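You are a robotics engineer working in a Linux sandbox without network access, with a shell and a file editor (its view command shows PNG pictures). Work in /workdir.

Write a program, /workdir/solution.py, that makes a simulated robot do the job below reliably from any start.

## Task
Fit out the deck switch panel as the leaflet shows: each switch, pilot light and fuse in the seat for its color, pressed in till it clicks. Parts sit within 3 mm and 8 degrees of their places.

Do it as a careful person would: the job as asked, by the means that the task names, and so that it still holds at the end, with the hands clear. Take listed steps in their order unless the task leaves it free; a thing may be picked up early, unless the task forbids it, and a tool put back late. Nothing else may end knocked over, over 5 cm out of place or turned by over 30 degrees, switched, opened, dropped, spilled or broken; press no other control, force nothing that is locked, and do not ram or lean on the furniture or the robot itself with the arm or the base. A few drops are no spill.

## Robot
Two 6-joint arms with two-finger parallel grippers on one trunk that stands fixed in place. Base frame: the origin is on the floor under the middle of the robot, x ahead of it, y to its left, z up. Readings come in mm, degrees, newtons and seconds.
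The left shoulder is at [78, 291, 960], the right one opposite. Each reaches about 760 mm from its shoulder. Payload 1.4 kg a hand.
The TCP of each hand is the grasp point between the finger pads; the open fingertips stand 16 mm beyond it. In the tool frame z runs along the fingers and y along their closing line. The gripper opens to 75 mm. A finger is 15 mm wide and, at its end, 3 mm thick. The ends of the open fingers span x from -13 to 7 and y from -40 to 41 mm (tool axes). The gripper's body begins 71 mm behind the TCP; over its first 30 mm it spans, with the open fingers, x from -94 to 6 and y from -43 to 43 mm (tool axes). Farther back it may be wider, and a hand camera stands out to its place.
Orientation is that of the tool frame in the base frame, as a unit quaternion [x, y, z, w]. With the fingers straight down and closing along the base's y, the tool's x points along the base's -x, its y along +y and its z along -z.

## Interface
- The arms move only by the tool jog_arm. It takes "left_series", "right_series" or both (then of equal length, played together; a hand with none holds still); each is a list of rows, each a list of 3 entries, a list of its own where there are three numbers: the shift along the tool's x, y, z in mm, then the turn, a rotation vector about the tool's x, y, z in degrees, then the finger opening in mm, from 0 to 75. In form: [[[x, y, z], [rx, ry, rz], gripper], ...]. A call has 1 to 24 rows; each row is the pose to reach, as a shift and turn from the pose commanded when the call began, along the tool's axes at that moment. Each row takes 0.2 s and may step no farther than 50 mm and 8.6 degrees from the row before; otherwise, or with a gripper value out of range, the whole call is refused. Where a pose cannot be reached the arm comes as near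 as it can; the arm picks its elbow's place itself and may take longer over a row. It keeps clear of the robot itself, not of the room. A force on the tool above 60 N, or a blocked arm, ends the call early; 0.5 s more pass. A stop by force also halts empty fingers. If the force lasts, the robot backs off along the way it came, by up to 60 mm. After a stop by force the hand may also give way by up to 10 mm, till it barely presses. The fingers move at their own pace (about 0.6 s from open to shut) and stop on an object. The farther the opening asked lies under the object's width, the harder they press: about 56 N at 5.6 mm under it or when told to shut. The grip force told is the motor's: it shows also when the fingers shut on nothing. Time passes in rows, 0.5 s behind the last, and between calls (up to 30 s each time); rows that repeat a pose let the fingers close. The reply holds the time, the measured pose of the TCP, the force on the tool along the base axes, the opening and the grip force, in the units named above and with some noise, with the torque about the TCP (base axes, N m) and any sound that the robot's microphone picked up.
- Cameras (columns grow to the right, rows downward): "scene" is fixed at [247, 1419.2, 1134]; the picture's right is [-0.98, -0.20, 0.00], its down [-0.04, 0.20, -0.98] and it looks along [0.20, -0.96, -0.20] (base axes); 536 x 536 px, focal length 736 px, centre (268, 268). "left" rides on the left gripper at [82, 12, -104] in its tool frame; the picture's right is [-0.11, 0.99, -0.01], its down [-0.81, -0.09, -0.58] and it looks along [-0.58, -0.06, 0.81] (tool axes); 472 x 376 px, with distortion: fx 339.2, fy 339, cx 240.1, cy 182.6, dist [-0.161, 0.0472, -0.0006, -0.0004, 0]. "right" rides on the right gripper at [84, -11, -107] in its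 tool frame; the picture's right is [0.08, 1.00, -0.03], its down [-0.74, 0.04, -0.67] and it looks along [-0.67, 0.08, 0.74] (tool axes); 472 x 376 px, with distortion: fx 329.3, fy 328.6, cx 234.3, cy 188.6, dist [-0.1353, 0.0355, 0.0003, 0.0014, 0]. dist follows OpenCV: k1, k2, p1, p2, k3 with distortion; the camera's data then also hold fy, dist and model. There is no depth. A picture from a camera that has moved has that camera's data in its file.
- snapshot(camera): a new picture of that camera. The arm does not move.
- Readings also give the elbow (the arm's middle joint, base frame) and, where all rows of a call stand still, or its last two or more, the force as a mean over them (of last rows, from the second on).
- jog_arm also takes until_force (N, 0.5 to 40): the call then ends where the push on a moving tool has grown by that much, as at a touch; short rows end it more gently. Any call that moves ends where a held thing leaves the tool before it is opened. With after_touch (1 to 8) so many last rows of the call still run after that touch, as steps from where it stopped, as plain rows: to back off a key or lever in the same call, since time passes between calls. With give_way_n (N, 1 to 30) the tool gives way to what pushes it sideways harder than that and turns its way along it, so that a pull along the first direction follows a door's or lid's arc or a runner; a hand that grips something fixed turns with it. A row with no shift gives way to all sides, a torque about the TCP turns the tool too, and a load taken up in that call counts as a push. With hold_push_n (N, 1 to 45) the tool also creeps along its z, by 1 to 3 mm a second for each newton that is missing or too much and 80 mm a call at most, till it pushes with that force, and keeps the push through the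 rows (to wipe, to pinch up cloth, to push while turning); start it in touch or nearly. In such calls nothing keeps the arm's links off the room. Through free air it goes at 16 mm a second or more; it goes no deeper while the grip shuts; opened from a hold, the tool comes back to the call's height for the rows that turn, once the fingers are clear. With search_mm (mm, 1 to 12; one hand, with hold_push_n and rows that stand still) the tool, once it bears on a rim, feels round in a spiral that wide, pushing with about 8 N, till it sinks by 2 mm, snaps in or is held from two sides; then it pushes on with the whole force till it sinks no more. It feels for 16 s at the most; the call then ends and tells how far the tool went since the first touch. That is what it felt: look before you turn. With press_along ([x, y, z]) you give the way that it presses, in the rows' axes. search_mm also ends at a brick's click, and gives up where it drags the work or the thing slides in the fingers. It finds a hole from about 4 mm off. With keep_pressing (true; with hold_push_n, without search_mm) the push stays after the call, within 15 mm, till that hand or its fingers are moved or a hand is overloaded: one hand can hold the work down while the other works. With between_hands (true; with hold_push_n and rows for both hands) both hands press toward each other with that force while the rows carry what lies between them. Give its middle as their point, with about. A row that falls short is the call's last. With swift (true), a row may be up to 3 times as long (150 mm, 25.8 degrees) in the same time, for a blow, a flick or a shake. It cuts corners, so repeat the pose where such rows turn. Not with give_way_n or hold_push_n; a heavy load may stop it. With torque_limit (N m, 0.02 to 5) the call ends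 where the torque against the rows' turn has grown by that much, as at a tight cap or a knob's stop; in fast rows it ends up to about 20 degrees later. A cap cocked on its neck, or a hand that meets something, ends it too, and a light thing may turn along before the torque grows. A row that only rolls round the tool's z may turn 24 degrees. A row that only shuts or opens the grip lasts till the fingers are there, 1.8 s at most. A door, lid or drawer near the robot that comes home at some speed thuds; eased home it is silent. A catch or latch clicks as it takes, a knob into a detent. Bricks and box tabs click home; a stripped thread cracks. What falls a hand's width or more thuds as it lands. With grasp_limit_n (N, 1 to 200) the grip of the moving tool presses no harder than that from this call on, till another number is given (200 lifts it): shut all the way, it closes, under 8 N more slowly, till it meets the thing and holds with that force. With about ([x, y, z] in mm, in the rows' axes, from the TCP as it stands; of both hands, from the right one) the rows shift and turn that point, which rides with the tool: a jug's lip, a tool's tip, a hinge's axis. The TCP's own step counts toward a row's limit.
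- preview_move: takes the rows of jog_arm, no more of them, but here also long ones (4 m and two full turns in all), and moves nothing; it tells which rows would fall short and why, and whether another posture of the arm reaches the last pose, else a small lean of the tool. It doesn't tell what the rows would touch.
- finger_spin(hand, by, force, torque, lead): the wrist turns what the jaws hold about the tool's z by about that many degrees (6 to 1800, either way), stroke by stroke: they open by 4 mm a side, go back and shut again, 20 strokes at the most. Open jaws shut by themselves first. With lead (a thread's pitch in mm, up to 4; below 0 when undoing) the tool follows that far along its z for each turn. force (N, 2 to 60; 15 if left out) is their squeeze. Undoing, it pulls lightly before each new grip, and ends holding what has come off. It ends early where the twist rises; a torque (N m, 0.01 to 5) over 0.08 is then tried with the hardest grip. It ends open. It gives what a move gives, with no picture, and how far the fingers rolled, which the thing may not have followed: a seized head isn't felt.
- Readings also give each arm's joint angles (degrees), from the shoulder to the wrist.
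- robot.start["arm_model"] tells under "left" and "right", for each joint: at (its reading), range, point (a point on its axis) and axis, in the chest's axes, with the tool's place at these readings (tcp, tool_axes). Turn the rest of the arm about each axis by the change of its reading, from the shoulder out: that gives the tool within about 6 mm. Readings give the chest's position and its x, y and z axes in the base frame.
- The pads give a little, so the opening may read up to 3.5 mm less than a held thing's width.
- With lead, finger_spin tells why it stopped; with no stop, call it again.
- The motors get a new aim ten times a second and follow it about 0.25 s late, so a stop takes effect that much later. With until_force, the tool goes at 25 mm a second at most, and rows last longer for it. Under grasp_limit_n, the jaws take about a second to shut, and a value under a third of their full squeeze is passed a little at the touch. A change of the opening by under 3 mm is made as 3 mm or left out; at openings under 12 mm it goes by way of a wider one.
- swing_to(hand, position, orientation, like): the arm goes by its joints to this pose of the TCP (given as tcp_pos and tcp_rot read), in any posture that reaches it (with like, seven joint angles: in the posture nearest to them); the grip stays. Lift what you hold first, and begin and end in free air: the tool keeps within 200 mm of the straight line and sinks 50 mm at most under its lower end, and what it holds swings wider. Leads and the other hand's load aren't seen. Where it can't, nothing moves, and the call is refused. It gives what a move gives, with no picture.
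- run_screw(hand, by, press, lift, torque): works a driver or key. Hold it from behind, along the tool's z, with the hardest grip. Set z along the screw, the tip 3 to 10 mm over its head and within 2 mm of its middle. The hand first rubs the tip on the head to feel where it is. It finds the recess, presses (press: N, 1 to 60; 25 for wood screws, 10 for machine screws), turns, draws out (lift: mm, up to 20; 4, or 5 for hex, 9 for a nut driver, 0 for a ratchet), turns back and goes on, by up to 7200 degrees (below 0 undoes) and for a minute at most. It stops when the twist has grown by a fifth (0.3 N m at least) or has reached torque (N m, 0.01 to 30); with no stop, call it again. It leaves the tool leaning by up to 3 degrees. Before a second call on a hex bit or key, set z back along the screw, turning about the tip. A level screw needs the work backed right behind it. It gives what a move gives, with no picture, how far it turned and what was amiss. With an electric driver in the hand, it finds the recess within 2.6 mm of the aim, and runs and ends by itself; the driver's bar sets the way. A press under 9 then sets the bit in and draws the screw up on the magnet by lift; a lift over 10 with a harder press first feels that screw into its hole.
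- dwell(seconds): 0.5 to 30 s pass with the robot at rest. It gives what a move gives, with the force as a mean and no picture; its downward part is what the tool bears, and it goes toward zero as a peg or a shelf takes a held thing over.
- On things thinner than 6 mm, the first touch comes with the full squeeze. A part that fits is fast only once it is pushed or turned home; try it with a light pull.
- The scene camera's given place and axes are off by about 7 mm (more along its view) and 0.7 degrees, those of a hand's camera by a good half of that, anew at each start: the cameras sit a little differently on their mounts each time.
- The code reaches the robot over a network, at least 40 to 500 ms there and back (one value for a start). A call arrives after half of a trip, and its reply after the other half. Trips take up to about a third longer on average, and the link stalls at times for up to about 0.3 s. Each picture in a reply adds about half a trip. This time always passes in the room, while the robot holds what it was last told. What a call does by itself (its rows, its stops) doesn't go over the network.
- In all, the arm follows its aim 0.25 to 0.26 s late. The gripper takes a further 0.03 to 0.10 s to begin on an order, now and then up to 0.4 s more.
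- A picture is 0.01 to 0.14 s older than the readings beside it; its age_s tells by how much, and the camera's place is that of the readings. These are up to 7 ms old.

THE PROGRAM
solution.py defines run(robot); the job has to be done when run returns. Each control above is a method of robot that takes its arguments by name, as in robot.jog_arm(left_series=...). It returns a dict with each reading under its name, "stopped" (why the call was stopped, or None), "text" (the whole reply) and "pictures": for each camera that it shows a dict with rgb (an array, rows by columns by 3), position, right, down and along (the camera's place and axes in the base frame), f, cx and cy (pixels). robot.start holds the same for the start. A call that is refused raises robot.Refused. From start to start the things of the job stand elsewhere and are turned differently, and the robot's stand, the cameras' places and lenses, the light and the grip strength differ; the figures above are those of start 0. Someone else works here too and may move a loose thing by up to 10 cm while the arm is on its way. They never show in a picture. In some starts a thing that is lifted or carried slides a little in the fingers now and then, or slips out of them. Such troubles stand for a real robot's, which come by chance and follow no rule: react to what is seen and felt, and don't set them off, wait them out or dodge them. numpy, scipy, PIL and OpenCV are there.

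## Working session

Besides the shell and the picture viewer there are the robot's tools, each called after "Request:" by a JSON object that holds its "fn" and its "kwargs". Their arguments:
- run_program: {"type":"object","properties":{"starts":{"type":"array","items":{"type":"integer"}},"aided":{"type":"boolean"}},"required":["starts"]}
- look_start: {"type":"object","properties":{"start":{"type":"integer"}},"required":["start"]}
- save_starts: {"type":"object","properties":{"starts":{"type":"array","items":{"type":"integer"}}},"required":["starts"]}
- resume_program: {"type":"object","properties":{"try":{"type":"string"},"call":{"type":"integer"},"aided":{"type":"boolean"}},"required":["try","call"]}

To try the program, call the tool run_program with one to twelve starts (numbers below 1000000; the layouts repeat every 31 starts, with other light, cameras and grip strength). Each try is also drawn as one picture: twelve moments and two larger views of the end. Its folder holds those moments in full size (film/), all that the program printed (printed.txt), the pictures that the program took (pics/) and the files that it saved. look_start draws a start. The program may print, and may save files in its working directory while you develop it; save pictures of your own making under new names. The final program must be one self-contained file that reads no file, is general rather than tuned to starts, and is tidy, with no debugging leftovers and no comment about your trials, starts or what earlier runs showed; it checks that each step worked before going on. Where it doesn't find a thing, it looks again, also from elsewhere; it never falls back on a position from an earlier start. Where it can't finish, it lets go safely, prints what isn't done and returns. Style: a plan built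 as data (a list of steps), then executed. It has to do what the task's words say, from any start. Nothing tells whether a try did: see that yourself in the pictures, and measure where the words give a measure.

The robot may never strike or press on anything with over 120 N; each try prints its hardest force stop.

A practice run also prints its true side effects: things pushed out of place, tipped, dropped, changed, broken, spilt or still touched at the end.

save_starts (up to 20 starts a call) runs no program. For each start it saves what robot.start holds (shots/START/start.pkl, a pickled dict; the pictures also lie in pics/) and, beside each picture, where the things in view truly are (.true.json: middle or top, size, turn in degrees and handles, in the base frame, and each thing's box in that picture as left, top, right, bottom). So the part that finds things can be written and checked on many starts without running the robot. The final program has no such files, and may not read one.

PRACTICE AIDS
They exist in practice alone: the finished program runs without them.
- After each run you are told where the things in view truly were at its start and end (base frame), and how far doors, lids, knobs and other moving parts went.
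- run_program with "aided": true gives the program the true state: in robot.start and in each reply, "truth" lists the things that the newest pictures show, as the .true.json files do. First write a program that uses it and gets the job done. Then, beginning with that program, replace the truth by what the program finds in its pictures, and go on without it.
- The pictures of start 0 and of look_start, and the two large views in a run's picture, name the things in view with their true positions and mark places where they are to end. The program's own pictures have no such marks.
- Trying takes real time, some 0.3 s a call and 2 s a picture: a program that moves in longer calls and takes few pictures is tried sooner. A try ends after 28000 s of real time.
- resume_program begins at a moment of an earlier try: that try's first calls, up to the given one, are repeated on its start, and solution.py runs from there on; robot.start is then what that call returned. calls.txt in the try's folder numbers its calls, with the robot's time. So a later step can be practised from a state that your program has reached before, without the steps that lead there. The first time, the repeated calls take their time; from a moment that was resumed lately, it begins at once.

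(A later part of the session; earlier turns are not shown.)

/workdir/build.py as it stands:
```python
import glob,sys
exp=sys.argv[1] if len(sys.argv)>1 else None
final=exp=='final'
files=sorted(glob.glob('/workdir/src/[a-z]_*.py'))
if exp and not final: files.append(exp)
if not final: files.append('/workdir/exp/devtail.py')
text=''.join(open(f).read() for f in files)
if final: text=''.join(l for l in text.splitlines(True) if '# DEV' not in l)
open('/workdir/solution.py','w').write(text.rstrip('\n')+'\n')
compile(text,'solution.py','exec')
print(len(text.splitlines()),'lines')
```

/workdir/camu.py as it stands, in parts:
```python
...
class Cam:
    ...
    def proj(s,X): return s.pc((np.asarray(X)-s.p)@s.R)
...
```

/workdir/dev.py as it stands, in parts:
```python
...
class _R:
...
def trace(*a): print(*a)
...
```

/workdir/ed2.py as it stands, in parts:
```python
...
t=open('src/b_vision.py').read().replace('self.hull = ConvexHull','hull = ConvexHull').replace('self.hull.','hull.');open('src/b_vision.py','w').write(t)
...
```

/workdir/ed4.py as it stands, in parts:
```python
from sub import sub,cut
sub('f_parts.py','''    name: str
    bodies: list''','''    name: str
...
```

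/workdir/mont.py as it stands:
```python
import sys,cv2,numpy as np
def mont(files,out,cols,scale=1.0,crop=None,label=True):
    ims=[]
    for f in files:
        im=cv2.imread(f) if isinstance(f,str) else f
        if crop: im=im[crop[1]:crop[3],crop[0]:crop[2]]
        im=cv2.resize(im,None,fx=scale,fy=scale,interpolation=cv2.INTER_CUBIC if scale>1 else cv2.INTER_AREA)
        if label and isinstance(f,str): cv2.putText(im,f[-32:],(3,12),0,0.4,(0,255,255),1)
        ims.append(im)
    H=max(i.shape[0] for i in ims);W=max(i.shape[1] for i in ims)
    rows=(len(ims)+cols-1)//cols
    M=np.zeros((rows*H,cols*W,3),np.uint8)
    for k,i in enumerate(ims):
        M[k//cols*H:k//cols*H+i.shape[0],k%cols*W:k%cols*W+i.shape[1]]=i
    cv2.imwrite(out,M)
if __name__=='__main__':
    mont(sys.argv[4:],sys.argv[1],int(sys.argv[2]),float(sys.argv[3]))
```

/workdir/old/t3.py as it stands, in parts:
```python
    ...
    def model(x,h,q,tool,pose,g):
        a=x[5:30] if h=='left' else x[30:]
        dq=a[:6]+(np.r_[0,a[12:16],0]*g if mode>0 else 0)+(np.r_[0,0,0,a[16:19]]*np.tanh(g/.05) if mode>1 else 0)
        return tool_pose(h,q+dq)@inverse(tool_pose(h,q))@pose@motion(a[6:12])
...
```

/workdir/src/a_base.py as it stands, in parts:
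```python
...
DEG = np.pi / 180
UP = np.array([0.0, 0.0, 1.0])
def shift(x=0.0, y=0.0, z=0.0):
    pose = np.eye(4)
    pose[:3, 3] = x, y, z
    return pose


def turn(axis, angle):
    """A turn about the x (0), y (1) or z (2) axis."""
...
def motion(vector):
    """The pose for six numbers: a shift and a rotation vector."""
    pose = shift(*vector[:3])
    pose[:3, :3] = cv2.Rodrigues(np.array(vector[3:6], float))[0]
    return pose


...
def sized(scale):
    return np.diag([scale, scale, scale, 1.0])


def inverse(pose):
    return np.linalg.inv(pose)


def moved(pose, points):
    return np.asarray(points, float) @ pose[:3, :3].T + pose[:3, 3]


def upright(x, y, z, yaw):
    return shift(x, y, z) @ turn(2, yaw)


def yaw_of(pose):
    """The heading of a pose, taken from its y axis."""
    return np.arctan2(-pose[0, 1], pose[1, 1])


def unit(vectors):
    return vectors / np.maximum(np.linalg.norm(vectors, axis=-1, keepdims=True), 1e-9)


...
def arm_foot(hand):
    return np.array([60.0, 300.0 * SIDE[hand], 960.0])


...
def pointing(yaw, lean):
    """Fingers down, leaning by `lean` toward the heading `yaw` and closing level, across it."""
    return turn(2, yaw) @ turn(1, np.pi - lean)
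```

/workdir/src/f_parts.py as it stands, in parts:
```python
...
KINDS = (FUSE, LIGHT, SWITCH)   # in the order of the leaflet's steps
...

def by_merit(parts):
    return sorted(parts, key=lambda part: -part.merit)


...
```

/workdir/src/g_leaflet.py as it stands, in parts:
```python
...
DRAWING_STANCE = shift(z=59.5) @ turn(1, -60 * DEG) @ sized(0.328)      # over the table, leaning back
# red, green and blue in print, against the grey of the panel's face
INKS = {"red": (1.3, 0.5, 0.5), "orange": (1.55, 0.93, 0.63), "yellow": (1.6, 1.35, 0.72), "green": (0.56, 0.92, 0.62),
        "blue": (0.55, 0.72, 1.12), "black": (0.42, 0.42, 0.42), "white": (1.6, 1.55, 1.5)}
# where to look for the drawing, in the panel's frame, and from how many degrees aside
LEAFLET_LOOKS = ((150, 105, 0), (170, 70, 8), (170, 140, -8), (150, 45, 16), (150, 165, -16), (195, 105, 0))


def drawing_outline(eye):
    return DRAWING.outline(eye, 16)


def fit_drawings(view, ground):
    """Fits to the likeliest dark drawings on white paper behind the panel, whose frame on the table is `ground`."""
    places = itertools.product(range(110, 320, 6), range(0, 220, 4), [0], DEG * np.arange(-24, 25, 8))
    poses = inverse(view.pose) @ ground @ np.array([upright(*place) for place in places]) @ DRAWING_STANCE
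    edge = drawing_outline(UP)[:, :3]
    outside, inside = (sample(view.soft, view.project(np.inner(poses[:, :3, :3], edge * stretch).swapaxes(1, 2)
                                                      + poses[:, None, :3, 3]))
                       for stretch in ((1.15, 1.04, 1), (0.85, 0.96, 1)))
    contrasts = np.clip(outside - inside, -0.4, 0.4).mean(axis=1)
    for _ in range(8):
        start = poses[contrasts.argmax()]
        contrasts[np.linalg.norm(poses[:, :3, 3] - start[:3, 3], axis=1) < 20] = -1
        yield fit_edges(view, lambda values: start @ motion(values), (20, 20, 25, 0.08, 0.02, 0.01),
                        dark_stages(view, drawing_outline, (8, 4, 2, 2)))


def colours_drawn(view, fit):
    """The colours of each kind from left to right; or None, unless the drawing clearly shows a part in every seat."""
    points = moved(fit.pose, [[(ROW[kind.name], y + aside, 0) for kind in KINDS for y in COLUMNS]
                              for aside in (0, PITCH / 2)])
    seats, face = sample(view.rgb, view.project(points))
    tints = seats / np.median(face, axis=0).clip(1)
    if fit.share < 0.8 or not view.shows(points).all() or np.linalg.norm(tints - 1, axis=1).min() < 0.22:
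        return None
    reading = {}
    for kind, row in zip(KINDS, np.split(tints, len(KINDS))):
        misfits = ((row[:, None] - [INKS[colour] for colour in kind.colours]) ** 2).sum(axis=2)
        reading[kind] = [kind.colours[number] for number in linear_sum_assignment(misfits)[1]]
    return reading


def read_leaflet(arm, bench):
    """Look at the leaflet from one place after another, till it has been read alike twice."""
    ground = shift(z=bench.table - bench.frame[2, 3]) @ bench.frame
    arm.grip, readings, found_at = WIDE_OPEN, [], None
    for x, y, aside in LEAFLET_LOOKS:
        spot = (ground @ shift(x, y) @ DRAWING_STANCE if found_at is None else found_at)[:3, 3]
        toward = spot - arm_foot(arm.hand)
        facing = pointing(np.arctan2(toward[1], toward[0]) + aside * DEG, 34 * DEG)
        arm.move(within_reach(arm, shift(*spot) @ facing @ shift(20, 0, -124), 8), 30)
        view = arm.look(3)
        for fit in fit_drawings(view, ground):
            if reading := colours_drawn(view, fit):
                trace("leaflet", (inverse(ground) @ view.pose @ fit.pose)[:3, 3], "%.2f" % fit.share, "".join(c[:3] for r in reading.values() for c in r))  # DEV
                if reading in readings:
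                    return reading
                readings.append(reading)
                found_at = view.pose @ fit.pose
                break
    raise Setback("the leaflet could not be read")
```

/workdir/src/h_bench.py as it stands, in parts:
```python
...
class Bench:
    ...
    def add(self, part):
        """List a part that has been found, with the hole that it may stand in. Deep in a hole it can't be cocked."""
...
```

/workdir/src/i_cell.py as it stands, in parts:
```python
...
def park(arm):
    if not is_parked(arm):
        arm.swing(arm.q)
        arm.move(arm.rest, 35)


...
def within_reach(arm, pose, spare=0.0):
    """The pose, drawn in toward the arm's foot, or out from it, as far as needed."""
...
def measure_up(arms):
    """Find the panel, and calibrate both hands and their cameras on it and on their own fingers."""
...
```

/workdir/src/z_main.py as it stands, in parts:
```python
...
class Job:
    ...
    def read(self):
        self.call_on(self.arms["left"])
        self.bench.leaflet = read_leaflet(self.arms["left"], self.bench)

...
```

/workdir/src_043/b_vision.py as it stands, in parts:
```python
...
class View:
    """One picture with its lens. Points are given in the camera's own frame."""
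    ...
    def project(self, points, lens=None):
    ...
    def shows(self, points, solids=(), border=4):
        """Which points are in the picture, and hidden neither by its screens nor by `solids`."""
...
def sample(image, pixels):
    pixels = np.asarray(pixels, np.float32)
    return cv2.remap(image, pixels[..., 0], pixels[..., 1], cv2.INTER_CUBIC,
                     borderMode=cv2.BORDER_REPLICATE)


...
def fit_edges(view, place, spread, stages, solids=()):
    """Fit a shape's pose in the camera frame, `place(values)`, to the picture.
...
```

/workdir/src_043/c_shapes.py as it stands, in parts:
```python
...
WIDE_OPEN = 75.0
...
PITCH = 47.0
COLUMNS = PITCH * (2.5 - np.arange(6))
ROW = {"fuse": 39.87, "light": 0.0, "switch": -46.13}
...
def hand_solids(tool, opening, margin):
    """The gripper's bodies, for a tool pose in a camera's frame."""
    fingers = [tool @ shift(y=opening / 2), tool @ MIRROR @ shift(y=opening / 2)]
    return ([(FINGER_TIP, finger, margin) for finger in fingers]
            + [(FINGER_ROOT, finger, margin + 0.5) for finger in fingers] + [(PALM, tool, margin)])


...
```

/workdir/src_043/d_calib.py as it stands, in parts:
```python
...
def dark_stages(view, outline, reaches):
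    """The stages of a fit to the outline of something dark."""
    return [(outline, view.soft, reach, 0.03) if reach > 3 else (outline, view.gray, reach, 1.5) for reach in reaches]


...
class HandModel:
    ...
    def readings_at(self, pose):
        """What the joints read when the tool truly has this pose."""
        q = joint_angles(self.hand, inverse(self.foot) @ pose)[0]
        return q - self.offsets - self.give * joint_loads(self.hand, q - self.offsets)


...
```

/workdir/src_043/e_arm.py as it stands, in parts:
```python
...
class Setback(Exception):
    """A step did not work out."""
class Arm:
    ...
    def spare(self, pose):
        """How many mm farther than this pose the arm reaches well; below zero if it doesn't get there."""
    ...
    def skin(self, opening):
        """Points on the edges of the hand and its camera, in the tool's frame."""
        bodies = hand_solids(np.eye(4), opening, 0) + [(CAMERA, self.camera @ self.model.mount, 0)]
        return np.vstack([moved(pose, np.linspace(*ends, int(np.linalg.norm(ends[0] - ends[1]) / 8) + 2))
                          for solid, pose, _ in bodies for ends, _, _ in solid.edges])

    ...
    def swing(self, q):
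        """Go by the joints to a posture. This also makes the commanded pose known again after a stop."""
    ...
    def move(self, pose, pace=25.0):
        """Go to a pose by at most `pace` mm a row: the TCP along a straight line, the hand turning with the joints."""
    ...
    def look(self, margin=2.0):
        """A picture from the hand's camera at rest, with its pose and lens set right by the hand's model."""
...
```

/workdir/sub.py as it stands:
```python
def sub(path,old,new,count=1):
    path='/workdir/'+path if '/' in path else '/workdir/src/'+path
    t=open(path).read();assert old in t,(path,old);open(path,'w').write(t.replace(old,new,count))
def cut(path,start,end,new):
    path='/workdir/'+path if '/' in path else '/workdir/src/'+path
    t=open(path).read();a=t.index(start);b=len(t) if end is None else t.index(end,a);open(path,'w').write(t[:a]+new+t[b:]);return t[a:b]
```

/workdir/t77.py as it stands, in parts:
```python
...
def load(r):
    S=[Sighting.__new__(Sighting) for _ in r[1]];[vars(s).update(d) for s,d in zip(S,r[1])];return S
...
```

```bash
cd /workdir && cat > ed5.py <<'E'
from sub import sub,cut
s=open('src/g_leaflet.py').read()
a=s.index('def fit_drawings');b=s.index('def colours_drawn');c=s.index('def read_leaflet')
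s=s[:a]+'''def drawing_guesses(view, ground):
    """The likeliest poses of dark drawings on white paper behind the panel, whose frame on the table is `ground`."""
    places = itertools.product(range(110, 320, 10), range(0, 220, 4), [0], DEG * np.arange(-24, 25, 8))
    places = inverse(view.pose) @ ground @ np.array([upright(*place) for place in places])
    edge = drawing_outline(UP)[:, :3]
    for size in LEAFLET_SIZES:
        poses = places @ sized(size) @ DRAWING_STANCE
        outside, inside = (sample(view.soft, view.project(edge * stretch @ poses[:, :3, :3].swapaxes(1, 2)
                                                          + poses[:, None, :3, 3]))
                           for stretch in ((1.15, 1.04, 1), (0.85, 0.96, 1)))
        contrasts = np.clip(outside - inside, -0.4, 0.4).mean(axis=1)
        for _ in range(3):
            best = poses[contrasts.argmax()]
            contrasts[np.linalg.norm(poses[:, :3, 3] - best[:3, 3], axis=1) < 40] = -1
            yield best


def fit_drawing(view, guess):
    return fit_edges(view, lambda values: guess @ motion(values), (20, 20, 25, 0.08, 0.02, 0.01),
                     dark_stages(view, drawing_outline, (8, 4, 2, 2)))


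'''+s[b:c]+'''def facing(arm, ground, x, y, aside):
    """A pose over the panel from which the camera has a drawing at (x, y) in sight, clear of the fingers."""
    spot, short = moved(ground, [x, y, 150]), x - 50
    toward = spot - arm_foot(arm.hand)
    over_panel = upright(*spot, np.arctan2(toward[1], toward[0]) + aside * DEG) @ shift(-short)
    return within_reach(arm, over_panel @ pointing(0, np.arctan2(short + 130, 120) - 22 * DEG), 8)


def read_leaflet(arm, bench):
    """Look at the leaflet from one place after another, till it has been read alike twice."""
    ground = shift(z=bench.table - bench.frame[2, 3]) @ bench.frame
    arm.grip, readings, found_at = WIDE_OPEN, [], None
    for place, aside in LEAFLET_LOOKS:
        arm.move(facing(arm, ground, *found_at or place, aside), 30)
        view = arm.look(3)
        fits = [fit_drawing(view, guess) for guess in drawing_guesses(view, ground)]
        if fits := [fit for fit in fits if fit.share > 0.8 and clearness(view, fit) > 0.22]:
            fit = max(fits, key=lambda fit: clearness(view, fit))
            reading = colours_drawn(view, fit)
            trace("leaflet", (inverse(ground) @ view.pose @ fit.pose)[:3, 3], "%.2f %.2f" % (fit.share, clearness(view, fit)), "".join(c[:3] for r in reading.values() for c in r))  # DEV
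            if reading in readings:
                return reading
            readings.append(reading)
            found_at = tuple((inverse(ground) @ view.pose @ fit.pose)[:2, 3])
    raise Setback("the leaflet could not be read")


'''
b=s.index('def colours_drawn');c=s.index('def facing')
s=s[:b]+'''def seat_tints(view, fit):
    """The colours drawn on the seats, a row for each kind, against that of the face. A hidden seat has the face's."""
    seats, face = (moved(fit.pose, [[(ROW[kind.name], y + aside, 0) for y in COLUMNS] for kind in KINDS])
                   for aside in (0, PITCH / 2))
    grey = np.median(sample(view.rgb, view.project(face)), axis=(0, 1)).clip(1)
    return np.where(view.shows(seats)[..., None], sample(view.rgb, view.project(seats)) / grey, 1)


def clearness(view, fit):
    """How well the faintest of the drawn parts stands out."""
    return np.linalg.norm(seat_tints(view, fit) - 1, axis=2).min()


def colours_drawn(view, fit):
    """The kit's colours of each kind, in the order in which they are drawn from left to right."""
    reading = {}
    for kind, tints in zip(KINDS, seat_tints(view, fit)):
        misfits = ((tints[:, None] - [INKS[colour] for colour in kind.colours]) ** 2).sum(axis=2)
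        reading[kind] = [kind.colours[number] for number in linear_sum_assignment(misfits)[1]]
    return reading


'''+s[c:]
s=s.replace('''LEAFLET_LOOKS = ((150, 105, 0), (170, 70, 8), (170, 140, -8), (150, 45, 16), (150, 165, -16), (195, 105, 0))
''','''LEAFLET_LOOKS = (((175, 105), 0), ((240, 105), 8), ((145, 70), -8), ((145, 140), 14), ((240, 60), -14), ((240, 150), 0))
''').replace('''# red, green''','''LEAFLET_SIZES = 1.05 ** np.arange(-1, 8)
# red, green''')
open('src/g_leaflet.py','w').write(s)
E
python ed5.py; cat > u9.py <<'E'
exec(open('dev.py').read())
D=pickle.load(open('leaf.pkl','rb'))
def mk(s):
    i,h,p,cast,pose,lens,tool,op=s
    v=View(dict(p,rgb=cv2.imdecode(np.frombuffer(p['rgb'],np.uint8),1)),cast);v.pose,v.lens,v.tool=pose,lens,tool
    v.screens=hand_solids(inverse(pose)@tool,op,3);return v
TRUE=dict(zip(KINDS,[x.split() for x in ('blue red orange green yellow yellow','green yellow green red yellow red','black black white red white red')]))
seen=set();out={};ims=[]
for run,(panel,S) in list(D.items()):
    lay=int(run.split('start')[1])%31
    if lay%2!=int(sys.argv[1]) or lay in seen: continue
    seen.add(lay)
    b=Bench(panel);g=shift(z=b.table-b.frame[2,3])@b.frame;F=[];bad=[]
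    for s in S:
        v=mk(s)
        fs=[f for f in (fit_drawing(v,q) for q in drawing_guesses(v,g)) if f.share>.8 and clearness(v,f)>.22]
        if fs:
            f=max(fs,key=lambda f:clearness(v,f));F.append((v,f));r=colours_drawn(v,f)
            if r!=TRUE: bad.append(('%.2f d%.0f'%(clearness(v,f),f.pose[2,3]),[(k.name,a,c) for k in KINDS for a,c in zip(r[k],TRUE[k]) if a!=c]))
    if len(F)<2: print(lay,'none');continue
    A=np.vstack([np.c_[np.eye(3),-(v.pose[:3,:3]@f.pose[:3,3])/np.linalg.norm(f.pose[:3,0])] for v,f in F]);B=np.concatenate([v.pose[:3,3] for v,f in F])
    sol=np.linalg.lstsq(A,B,rcond=None)[0];yaw=np.median([yaw_of(v.pose@f.pose) for v,f in F])
    T=upright(*sol[:3],yaw)@turn(1,-60*DEG)@sized(sol[3])
    arm=Arm(_R(pickle.load(open(f'shots/{lay}/start.pkl','rb'))),'left');info=[];at=moved(inverse(g),sol[:3])
    for fa in (None,tuple(at[:2])):
      cl=[];sp=[];low=[];vis=''
      for place,aside in LEAFLET_LOOKS:
        pose=facing(arm,g,*fa or place,aside)
        sk=moved(pose,arm.skin(75));cl.append(sol[3]*moved(inverse(T),sk)[:,2].min());low.append(sk[:,2].min()-b.frame[2,3]);sp.append(arm.spare(pose))
        v=View(arm.robot.start['pictures']['left']);v.screens=hand_solids(inverse(arm.camera),75,3)
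        vis+='.v'[int(v.shows(moved(inverse(pose@arm.camera)@T,drawing_outline(UP)[:,:3])).mean()>.95)]
      info+=['clear %.0f low %.0f spare %.0f %s'%(min(cl),min(low),min(sp),vis)]
    print(lay,len(F),at.round(),'size %.2f'%(sol[3]/.328),*info,*bad,flush=True)
E
(python u9.py 0 & python u9.py 1; wait) | sort -n
```

```text
0 2 [150. 156.  57.] size 0.99 clear 87 low 86 spare 89 vvvv.v clear 92 low 86 spare 100 vvvvvv
1 5 [137.  74.  61.] size 0.98 clear 92 low 92 spare 58 vvvvvv clear 92 low 92 spare 50 vvvvvv
2 9 [142.  77.  63.] size 1.08 clear 61 low 91 spare 57 vvvvvv clear 73 low 91 spare 52 vvvvvv
3 9 [135.  84.  83.] size 0.79 clear 52 low 86 spare 40 vvvvvv clear 62 low 86 spare 33 vvvvvv ('0.29 d472', [('fuse', 'yellow', 'blue'), ('fuse', 'yellow', 'red'), ('fuse', 'red', 'orange'), ('fuse', 'orange', 'green'), ('fuse', 'blue', 'yellow'), ('fuse', 'green', 'yellow'), ('light', 'red', 'green'), ('light', 'yellow', 'green'), ('light', 'green', 'red'), ('light', 'red', 'yellow'), ('light', 'green', 'red'), ('switch', 'red', 'black'), ('switch', 'white', 'black'), ('switch', 'black', 'red'), ('switch', 'red', 'white'), ('switch', 'black', 'red')])
4 11 [234.  65.  62.] size 1.05 clear 128 low 87 spare 13 vv..vv clear 128 low 88 spare 32 vvvvvv
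5 6 [153.  77.  66.] size 1.13 clear 82 low 92 spare 55 vvvvvv clear 90 low 92 spare 55 vvvvvv
6 6 [150. 155.  59.] size 1.02 clear 82 low 91 spare 74 vvvv.v clear 89 low 92 spare 83 vvvvvv
7 5 [160. 176.  59.] size 1.07 clear 95 low 91 spare 37 vv.v.v clear 113 low 91 spare 51 vvvvvv
8 8 [182. 101.  65.] size 1.15 clear 110 low 91 spare 66 vvvvvv clear 119 low 91 spare 78 vvvvvv ('0.22 d362', [('light', 'yellow', 'green'), ('light', 'green', 'yellow'), ('light', 'yellow', 'green'), ('light', 'green', 'red'), ('light', 'red', 'yellow'), ('switch', 'white', 'black'), ('switch', 'black', 'white')]) ('0.37 d391', [('fuse', 'orange', 'red'), ('fuse', 'yellow', 'orange'), ('fuse', 'red', 'yellow')])
9 9 [247.  63.  60.] size 0.97 clear 152 low 89 spare 62 vv..vv clear 151 low 90 spare 83 vvvvvv
10 8 [162. 122.  60.] size 1.01 clear 95 low 92 spare 10 vvvv.v clear 106 low 92 spare 15 vvvvvv ('0.48 d422', [('light', 'red', 'yellow'), ('light', 'yellow', 'red')])
11 3 [121. 108.  72.] size 1.04 clear 64 low 91 spare 62 vvvv.v clear 74 low 91 spare 53 vvvvvv
12 8 [274. 109.  64.] size 1.09 clear 188 low 86 spare 79 .v..vv clear 193 low 87 spare 111 vvvvvv ('0.25 d527', [('fuse', 'orange', 'red'), ('fuse', 'red', 'orange')])
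13 2 [225. 144.  58.] size 1.06 clear 153 low 89 spare 62 vvvvvv clear 164 low 89 spare 90 vvvvvv
14 7 [170. 146.  61.] size 1.01 clear 101 low 87 spare 76 vvvvvv clear 116 low 87 spare 91 vvvvvv
15 12 [202.  84.  65.] size 1.14 clear 113 low 91 spare 10 vv..vv clear 118 low 91 spare 20 vvvvvv ('0.30 d430', [('light', 'yellow', 'green'), ('light', 'green', 'yellow')])
16 7 [243. 153.  59.] size 1.05 clear 163 low 87 spare 17 .v.vvv clear 165 low 88 spare 48 vvvvvv
17 8 [245. 105.  56.] size 0.98 clear 167 low 92 spare 58 vv..vv clear 173 low 93 spare 87 vvvvvv
18 4 [144.  77.  59.] size 1.00 clear 102 low 89 spare 16 vvvvvv clear 96 low 89 spare 12 vvvvvv
19 9 [258. 108.  66.] size 1.13 clear 165 low 90 spare 20 .v..vv clear 164 low 91 spare 50 vvvvvv
20 7 [232.  84.  65.] size 1.16 clear 129 low 91 spare 53 vv..v. clear 128 low 92 spare 74 vvvvvv
21 11 [250. 125.  62.] size 1.07 clear 154 low 88 spare 31 .v.vvv clear 147 low 89 spare 62 vvvvvv
22 8 [221. 122.  66.] size 1.12 clear 145 low 89 spare 64 .v..vv clear 160 low 90 spare 91 vvvvvv
23 8 [234. 125.  58.] size 1.00 clear 163 low 90 spare 32 vvvvvv clear 175 low 91 spare 60 vvvvvv
24 9 [220. 109.  62.] size 1.10 clear 151 low 87 spare 90 vv..vv clear 162 low 88 spare 112 vvvvvv
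25 11 [211.  80.  59.] size 1.02 clear 119 low 88 spare 10 vvv.vv clear 122 low 89 spare 26 vvvvvv
26 11 [144.  61.  59.] size 1.00 clear 94 low 89 spare 35 vvvvvv clear 95 low 89 spare 27 vvvvvv
27 8 [67. 55. 91.] size 0.70 clear 16 low 91 spare 46 vvvvv. clear 29 low 90 spare 8 vvvvvv ('0.24 d557', [('fuse', 'yellow', 'blue'), ('fuse', 'yellow', 'red'), ('fuse', 'red', 'orange'), ('fuse', 'orange', 'yellow'), ('fuse', 'blue', 'yellow'), ('light', 'yellow', 'green'), ('light', 'green', 'yellow'), ('light', 'red', 'green'), ('light', 'green', 'yellow'), ('light', 'yellow', 'red'), ('switch', 'white', 'black'), ('switch', 'red', 'black'), ('switch', 'black', 'white'), ('switch', 'black', 'red')]) ('0.22 d525', [('fuse', 'orange', 'red'), ('fuse', 'yellow', 'orange'), ('fuse', 'red', 'yellow')])
28 9 [108.  25.  91.] size 0.68 clear 12 low 86 spare 38 vv.vv. clear 36 low 86 spare 9 vvvvvv ('0.28 d425', [('fuse', 'red', 'blue'), ('fuse', 'orange', 'red'), ('fuse', 'yellow', 'orange'), ('fuse', 'yellow', 'green'), ('fuse', 'green', 'yellow'), ('fuse', 'blue', 'yellow'), ('light', 'red', 'green'), ('light', 'green', 'yellow'), ('light', 'yellow', 'red'), ('switch', 'red', 'black'), ('switch', 'red', 'white'), ('switch', 'white', 'red'), ('switch', 'black', 'white'), ('switch', 'white', 'red')])
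29 11 [209. 105.  67.] size 1.13 clear 132 low 86 spare 60 vv..vv clear 139 low 87 spare 80 vvvvvv
30 4 [161.  78.  61.] size 0.98 clear 115 low 90 spare 74 vvvvvv clear 107 low 90 spare 76 vvvvvv
```

```bash
cd /workdir && sed -i 's/np.arange(-1, 8)/np.arange(-1, 5)/' src/g_leaflet.py && cat > u10.py <<'E'
exec(open('u9.py').read().split('seen=set()')[0])
R=[]
for run,(panel,S) in list(D.items())[int(sys.argv[1])::2]:
    b=Bench(panel);g=shift(z=b.table-b.frame[2,3])@b.frame
    for n,s in enumerate(S):
        v=mk(s)
        for f in (fit_drawing(v,q) for q in drawing_guesses(v,g)):
            if f.share>.7 and clearness(v,f)>.1: R.append((run,n,f.share,seat_tints(v,f),np.linalg.norm(f.pose[:3,3]),moved(inverse(g)@v.pose,f.pose[:3,3])))
pickle.dump(R,open(f'leafR{sys.argv[1]}.pkl','wb'))
E
(python u10.py 0 & python u10.py 1; wait); cat > u11.py <<'E'
exec(open('dev.py').read())
TRUE=[x.split() for x in ('blue red orange green yellow yellow','green yellow green red yellow red','black black white red white red')]
R=pickle.load(open('leafR0.pkl','rb'))+pickle.load(open('leafR1.pkl','rb'))
V={}
for run,n,share,T,d,p in R:
    rd=[[k.colours[j] for j in linear_sum_assignment(((t[:,None]-[INKS[c] for c in k.colours])**2).sum(2))[1]] for k,t in zip(KINDS,T)]
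    I=np.array([[INKS[c] for c in r] for r in rd])-1
    cos=(unit(T-1)*unit(I)).sum(2);proj=((T-1)*I).sum(2)/(I*I).sum(2);err=np.linalg.norm(T-1-I,axis=2)/np.linalg.norm(I,axis=2)
    V.setdefault((run,n),[]).append((rd==TRUE,cos.min(),proj.min(),1-err.max(),1-err.mean(),d,share,T))
G=[x for v in V.values() for x in v if x[0] and x[5]<400 and x[3]>.5]
print(len(G),np.median([x[7] for x in G],0).reshape(18,3).T)
for k,name in ((1,'cosmin'),(2,'projmin'),(3,'errmax'),(4,'errmean')):
    B=np.array([max(v,key=lambda x:x[k])[:7] for v in V.values()],float);ok=B[:,0]>0
    print(name,'good',ok.sum(),np.percentile(B[ok,k],[0,2,10,50]),'near',np.percentile(B[ok&(B[:,5]<420),k],[0,2,10,50]),'bad',np.sort(B[~ok,k])[::-1][:8])
E
python u11.py
```

```text
82 [[0.55 1.21 1.56 0.58 1.65 1.63 0.56 1.55 0.59 1.1  1.59 1.11 0.44 0.43 1.63 1.33 1.62 1.33]
 [0.7  0.53 0.92 0.95 1.37 1.36 0.84 1.32 0.89 0.53 1.34 0.53 0.42 0.42 1.53 0.42 1.52 0.42]
 [1.07 0.53 0.62 0.64 0.71 0.71 0.59 0.8  0.63 0.54 0.8  0.53 0.43 0.43 1.45 0.43 1.44 0.43]]
cosmin good 509 [-0.27 -0.02  0.3   0.79] near [-0.2   0.13  0.66  0.91] bad [0.65 0.54 0.54 0.5  0.39 0.35 0.3  0.27]
projmin good 509 [-0.17 -0.01  0.09  0.4 ] near [-0.17  0.06  0.24  0.69] bad [0.33 0.25 0.15 0.12 0.12 0.12 0.1  0.09]
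errmax good 510 [-0.42 -0.12  0.04  0.33] near [-0.42 -0.06  0.19  0.55] bad [ 0.23  0.15  0.06  0.04  0.01 -0.01 -0.04 -0.04]
errmean good 513 [0.46 0.52 0.58 0.7 ] near [0.56 0.63 0.68 0.81] bad [0.72 0.65 0.57 0.57 0.57 0.56 0.56 0.55]
```

```bash
cd /workdir && cat > ed6.py <<'E'
s=open('src/g_leaflet.py').read()
a=s.index('def fit_drawing');b=s.index('def facing');c=s.index('def read_leaflet')
s=s[:a]+'''class Reading:
    """The order of the kit's colours in a drawing. Its merit, up to 1, is that of the worst drawn part."""

    def __init__(self, view, guess):
        fit = fit_edges(view, lambda values: guess @ motion(values), (20, 20, 25, 0.08, 0.02, 0.01),
                        dark_stages(view, drawing_outline, (8, 4, 2, 2)))
        seats, face = (moved(fit.pose, [[(ROW[kind.name], y + aside, 0) for y in COLUMNS] for kind in KINDS])
                       for aside in (0, PITCH / 2))
        grey = np.median(sample(view.rgb, view.project(face)), axis=(0, 1)).clip(1)
        self.middle, self.colours = (view.pose @ fit.pose)[:3, 3], ()
        self.merit = float(fit.share > 0.7 and view.shows(seats).all())
        for kind, tints in zip(KINDS, sample(view.rgb, view.project(seats)) / grey):
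            inks = np.array([INKS[colour] for colour in kind.colours])
            order = linear_sum_assignment(((tints[:, None] - inks) ** 2).sum(axis=2))[1]
            misses = np.linalg.norm(tints - inks[order], axis=1) / np.linalg.norm(inks[order] - 1, axis=1)
            self.colours += (tuple(kind.colours[number] for number in order),)
            self.merit = min(self.merit, 1 - misses.max())


'''+s[b:c]+'''def read_leaflet(arm, bench):
    """Look at the leaflet from one place after another, till the readings that agree leave no doubt."""
    ground = shift(z=bench.table - bench.frame[2, 3]) @ bench.frame
    arm.grip, votes, found_at = WIDE_OPEN, Counter(), None
    for place, aside in LEAFLET_LOOKS:
        arm.move(facing(arm, ground, *(found_at or place), aside), 30)
        view = arm.look(3)
        reading = by_merit(Reading(view, guess) for guess in drawing_guesses(view, ground))[0]
        trace("leaflet", moved(inverse(ground), reading.middle), "%.2f" % reading.merit, "".join(c[:3] for r in reading.colours for c in r))  # DEV
        votes[reading.colours] += max(reading.merit, 0)
        if votes[reading.colours] > 0.7:
            return dict(zip(KINDS, reading.colours))
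        if reading.merit > 0.25:
            found_at = tuple(moved(inverse(ground), reading.middle)[:2])
    raise Setback("the leaflet could not be read")


'''
s=s.replace('"red": (1.3, 0.5, 0.5)','"red": (1.2, 0.5, 0.5)')
open('src/g_leaflet.py','w').write(s)
from sub import sub
sub('f_parts.py','''def by_merit(parts):
    return sorted(parts, key=lambda part: -part.merit)''','''def by_merit(finds):
    return sorted(finds, key=lambda find: -find.merit)''')
E
python ed6.py; cat > exp/h1.py <<'E'
def run(robot):
    job=Job(robot);arm=job.arms['left']
    job.arms['right'].swing(job.arms['right'].model.readings_at(job.arms['right'].rest))
    job.bench=bench=measure_up([arm])
    job.read()
    print(list(bench.leaflet.values()))
    park(arm)
E
python build.py exp/h1.py
```

```text
2305 lines
```

Request:
{"fn": "run_program", "kwargs": {"starts": [2,12]}}

```text
start 2: the program ran to its end; ended at 140 s after 56 calls; force stops 0; side effects: none; picture: runs/045_start2/film.png
truly, at the start (base frame, mm): rocker switch middle [415.0, 288.0, 762.0], turned -64.0 degrees; pilot light middle [456.0, -217.0, 764.0], turned 17.0 degrees; fuse middle [574.0, -133.0, 768.0], turned 96.0 degrees; rocker switch middle [340.0, 400.0, 762.0], turned 132.0 degrees; pilot light middle [402.0, -223.0, 764.0], turned -10.0 degrees; fuse middle [521.0, -138.0, 768.0], turned -84.0 degrees; rocker switch middle [499.0, 516.0, 762.0], turned 62.0 degrees; pilot light middle [410.0, -295.0, 764.0], turned -64.0 degrees; fuse middle [588.0, -277.0, 768.0], turned 96.0 degrees; rocker switch middle [444.0, 453.0, 762.0], turned -106.0 degrees; pilot light middle [395.0, -150.0, 764.0], turned -97.0 degrees; fuse middle [528.0, -210.0, 768.0], turned 96.0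 degrees; rocker switch middle [553.0, 434.0, 762.0], turned -75.0 degrees; pilot light middle [463.0, -290.0, 764.0], turned -125.0 degrees; fuse middle [581.0, -205.0, 768.0], turned -84.0 degrees; rocker switch middle [487.0, 291.0, 762.0], turned -116.0 degrees
truly, at the end (base frame, mm): rocker switch middle [415.0, 288.0, 762.0], turned -64.0 degrees; pilot light middle [456.0, -217.0, 764.0], turned 17.0 degrees; fuse middle [574.0, -133.0, 768.0], turned 96.0 degrees; rocker switch middle [340.0, 400.0, 762.0], turned 132.0 degrees; pilot light middle [402.0, -223.0, 764.0], turned -10.0 degrees; fuse middle [521.0, -138.0, 768.0], turned -84.0 degrees; rocker switch middle [499.0, 516.0, 762.0], turned 62.0 degrees; pilot light middle [410.0, -295.0, 764.0], turned -64.0 degrees; fuse middle [588.0, -277.0, 768.0], turned 96.0 degrees; rocker switch middle [444.0, 453.0, 762.0], turned -106.0 degrees; pilot light middle [395.0, -150.0, 764.0], turned -97.0 degrees; fuse middle [528.0, -210.0, 768.0], turned 96.0 degrees; rocker switch middle [553.0, 434.0, 762.0], turned -75.0 degrees; pilot light middle [463.0, -290.0, 764.0], turned -125.0 degrees; fuse middle [581.0, -205.0, 768.0], turned -84.0 degrees; rocker switch middle [487.0, 291.0, 762.0], turned -116.0 degrees
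[('blue', 'red', 'orange', 'green', 'yellow', 'yellow'), ('green', 'yellow', 'green', 'red', 'yellow', 'red'), ('black', 'black', 'white', 'red', 'white', 'red')]
real 115 s cpu 8

start 12: the program ran to its end; ended at 148 s after 61 calls; force stops 0; side effects: none; picture: runs/045_start12/film.png
truly, at the start (base frame, mm): rocker switch middle [532.0, 456.0, 761.0], turned -44.0 degrees; pilot light middle [520.0, -205.0, 763.0], turned 133.0 degrees; fuse middle [601.0, -210.0, 768.0], turned 86.0 degrees; rocker switch middle [423.0, 502.0, 761.0], turned -73.0 degrees; pilot light middle [467.0, -119.0, 763.0], turned -168.0 degrees; fuse middle [666.0, -134.0, 768.0], turned -94.0 degrees; rocker switch middle [460.0, 364.0, 761.0], turned -121.0 degrees; pilot light middle [526.0, -124.0, 763.0], turned 146.0 degrees; fuse middle [655.0, -296.0, 768.0], turned -94.0 degrees; rocker switch middle [328.0, 336.0, 761.0], turned -75.0 degrees; pilot light middle [515.0, -285.0, 763.0], turned -73.0 degrees; fuse middle [607.0, -130.0, 768.0], turned -94.0 degrees; rocker switch middle [390.0, 217.0, 761.0], turned -43.0 degrees; pilot light middle [461.0, -200.0, 763.0], turned -133.0 degrees; fuse middle [661.0, -215.0, 768.0], turned 86.0 degrees; rocker switch middle [603.0, 482.0, 761.0], turned -88.0 degrees
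truly, at the end (base frame, mm): rocker switch middle [532.0, 456.0, 761.0], turned -44.0 degrees; pilot light middle [520.0, -205.0, 763.0], turned 133.0 degrees; fuse middle [601.0, -210.0, 768.0], turned 86.0 degrees; rocker switch middle [423.0, 502.0, 761.0], turned -73.0 degrees; pilot light middle [467.0, -119.0, 763.0], turned -168.0 degrees; fuse middle [666.0, -134.0, 768.0], turned -94.0 degrees; rocker switch middle [460.0, 364.0, 761.0], turned -121.0 degrees; pilot light middle [526.0, -124.0, 763.0], turned 146.0 degrees; fuse middle [655.0, -296.0, 768.0], turned -94.0 degrees; pilot light middle [515.0, -285.0, 763.0], turned -73.0 degrees; fuse middle [607.0, -130.0, 768.0], turned -94.0 degrees; pilot light middle [461.0, -200.0, 763.0], turned -133.0 degrees; fuse middle [661.0, -215.0, 768.0], turned 86.0 degrees; rocker switch middle [603.0, 482.0, 761.0], turned -88.0 degrees; pilot light middle [455.0, -281.0, 763.0], turned -161.0 degrees; fuse middle [595.0, -291.0, 768.0], turned -94.0 degrees
[('blue', 'red', 'orange', 'green', 'yellow', 'yellow'), ('green', 'yellow', 'green', 'red', 'yellow', 'red'), ('black', 'black', 'white', 'red', 'white', 'red')]
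real 125 s cpu 9
```

```bash
cd /workdir && grep -E 'leaflet|!!' runs/045*/trace.txt | cut -c1-200
```

```text
runs/045_start12/trace.txt:#55 leaflet [281.6 101.5  55.8] 0.00 yelbluoragreredyelyelredgreredgreyelblawhiredwhiblared
runs/045_start12/trace.txt:#57 leaflet [280.3 111.9  62.5] 0.42 bluredoragreyelyelgreyelgreredyelredblablawhiredwhired
runs/045_start12/trace.txt:#59 leaflet [269.6 112.7  64.9] 0.65 bluredoragreyelyelgreyelgreredyelredblablawhiredwhired
runs/045_start2/trace.txt:#54 leaflet [143.   73.9  61.6] 0.73 bluredoragreyelyelgreyelgreredyelredblablawhiredwhired
```

```bash
cd /workdir && python build.py && cp -r src src_046
```

```text
2298 lines
```

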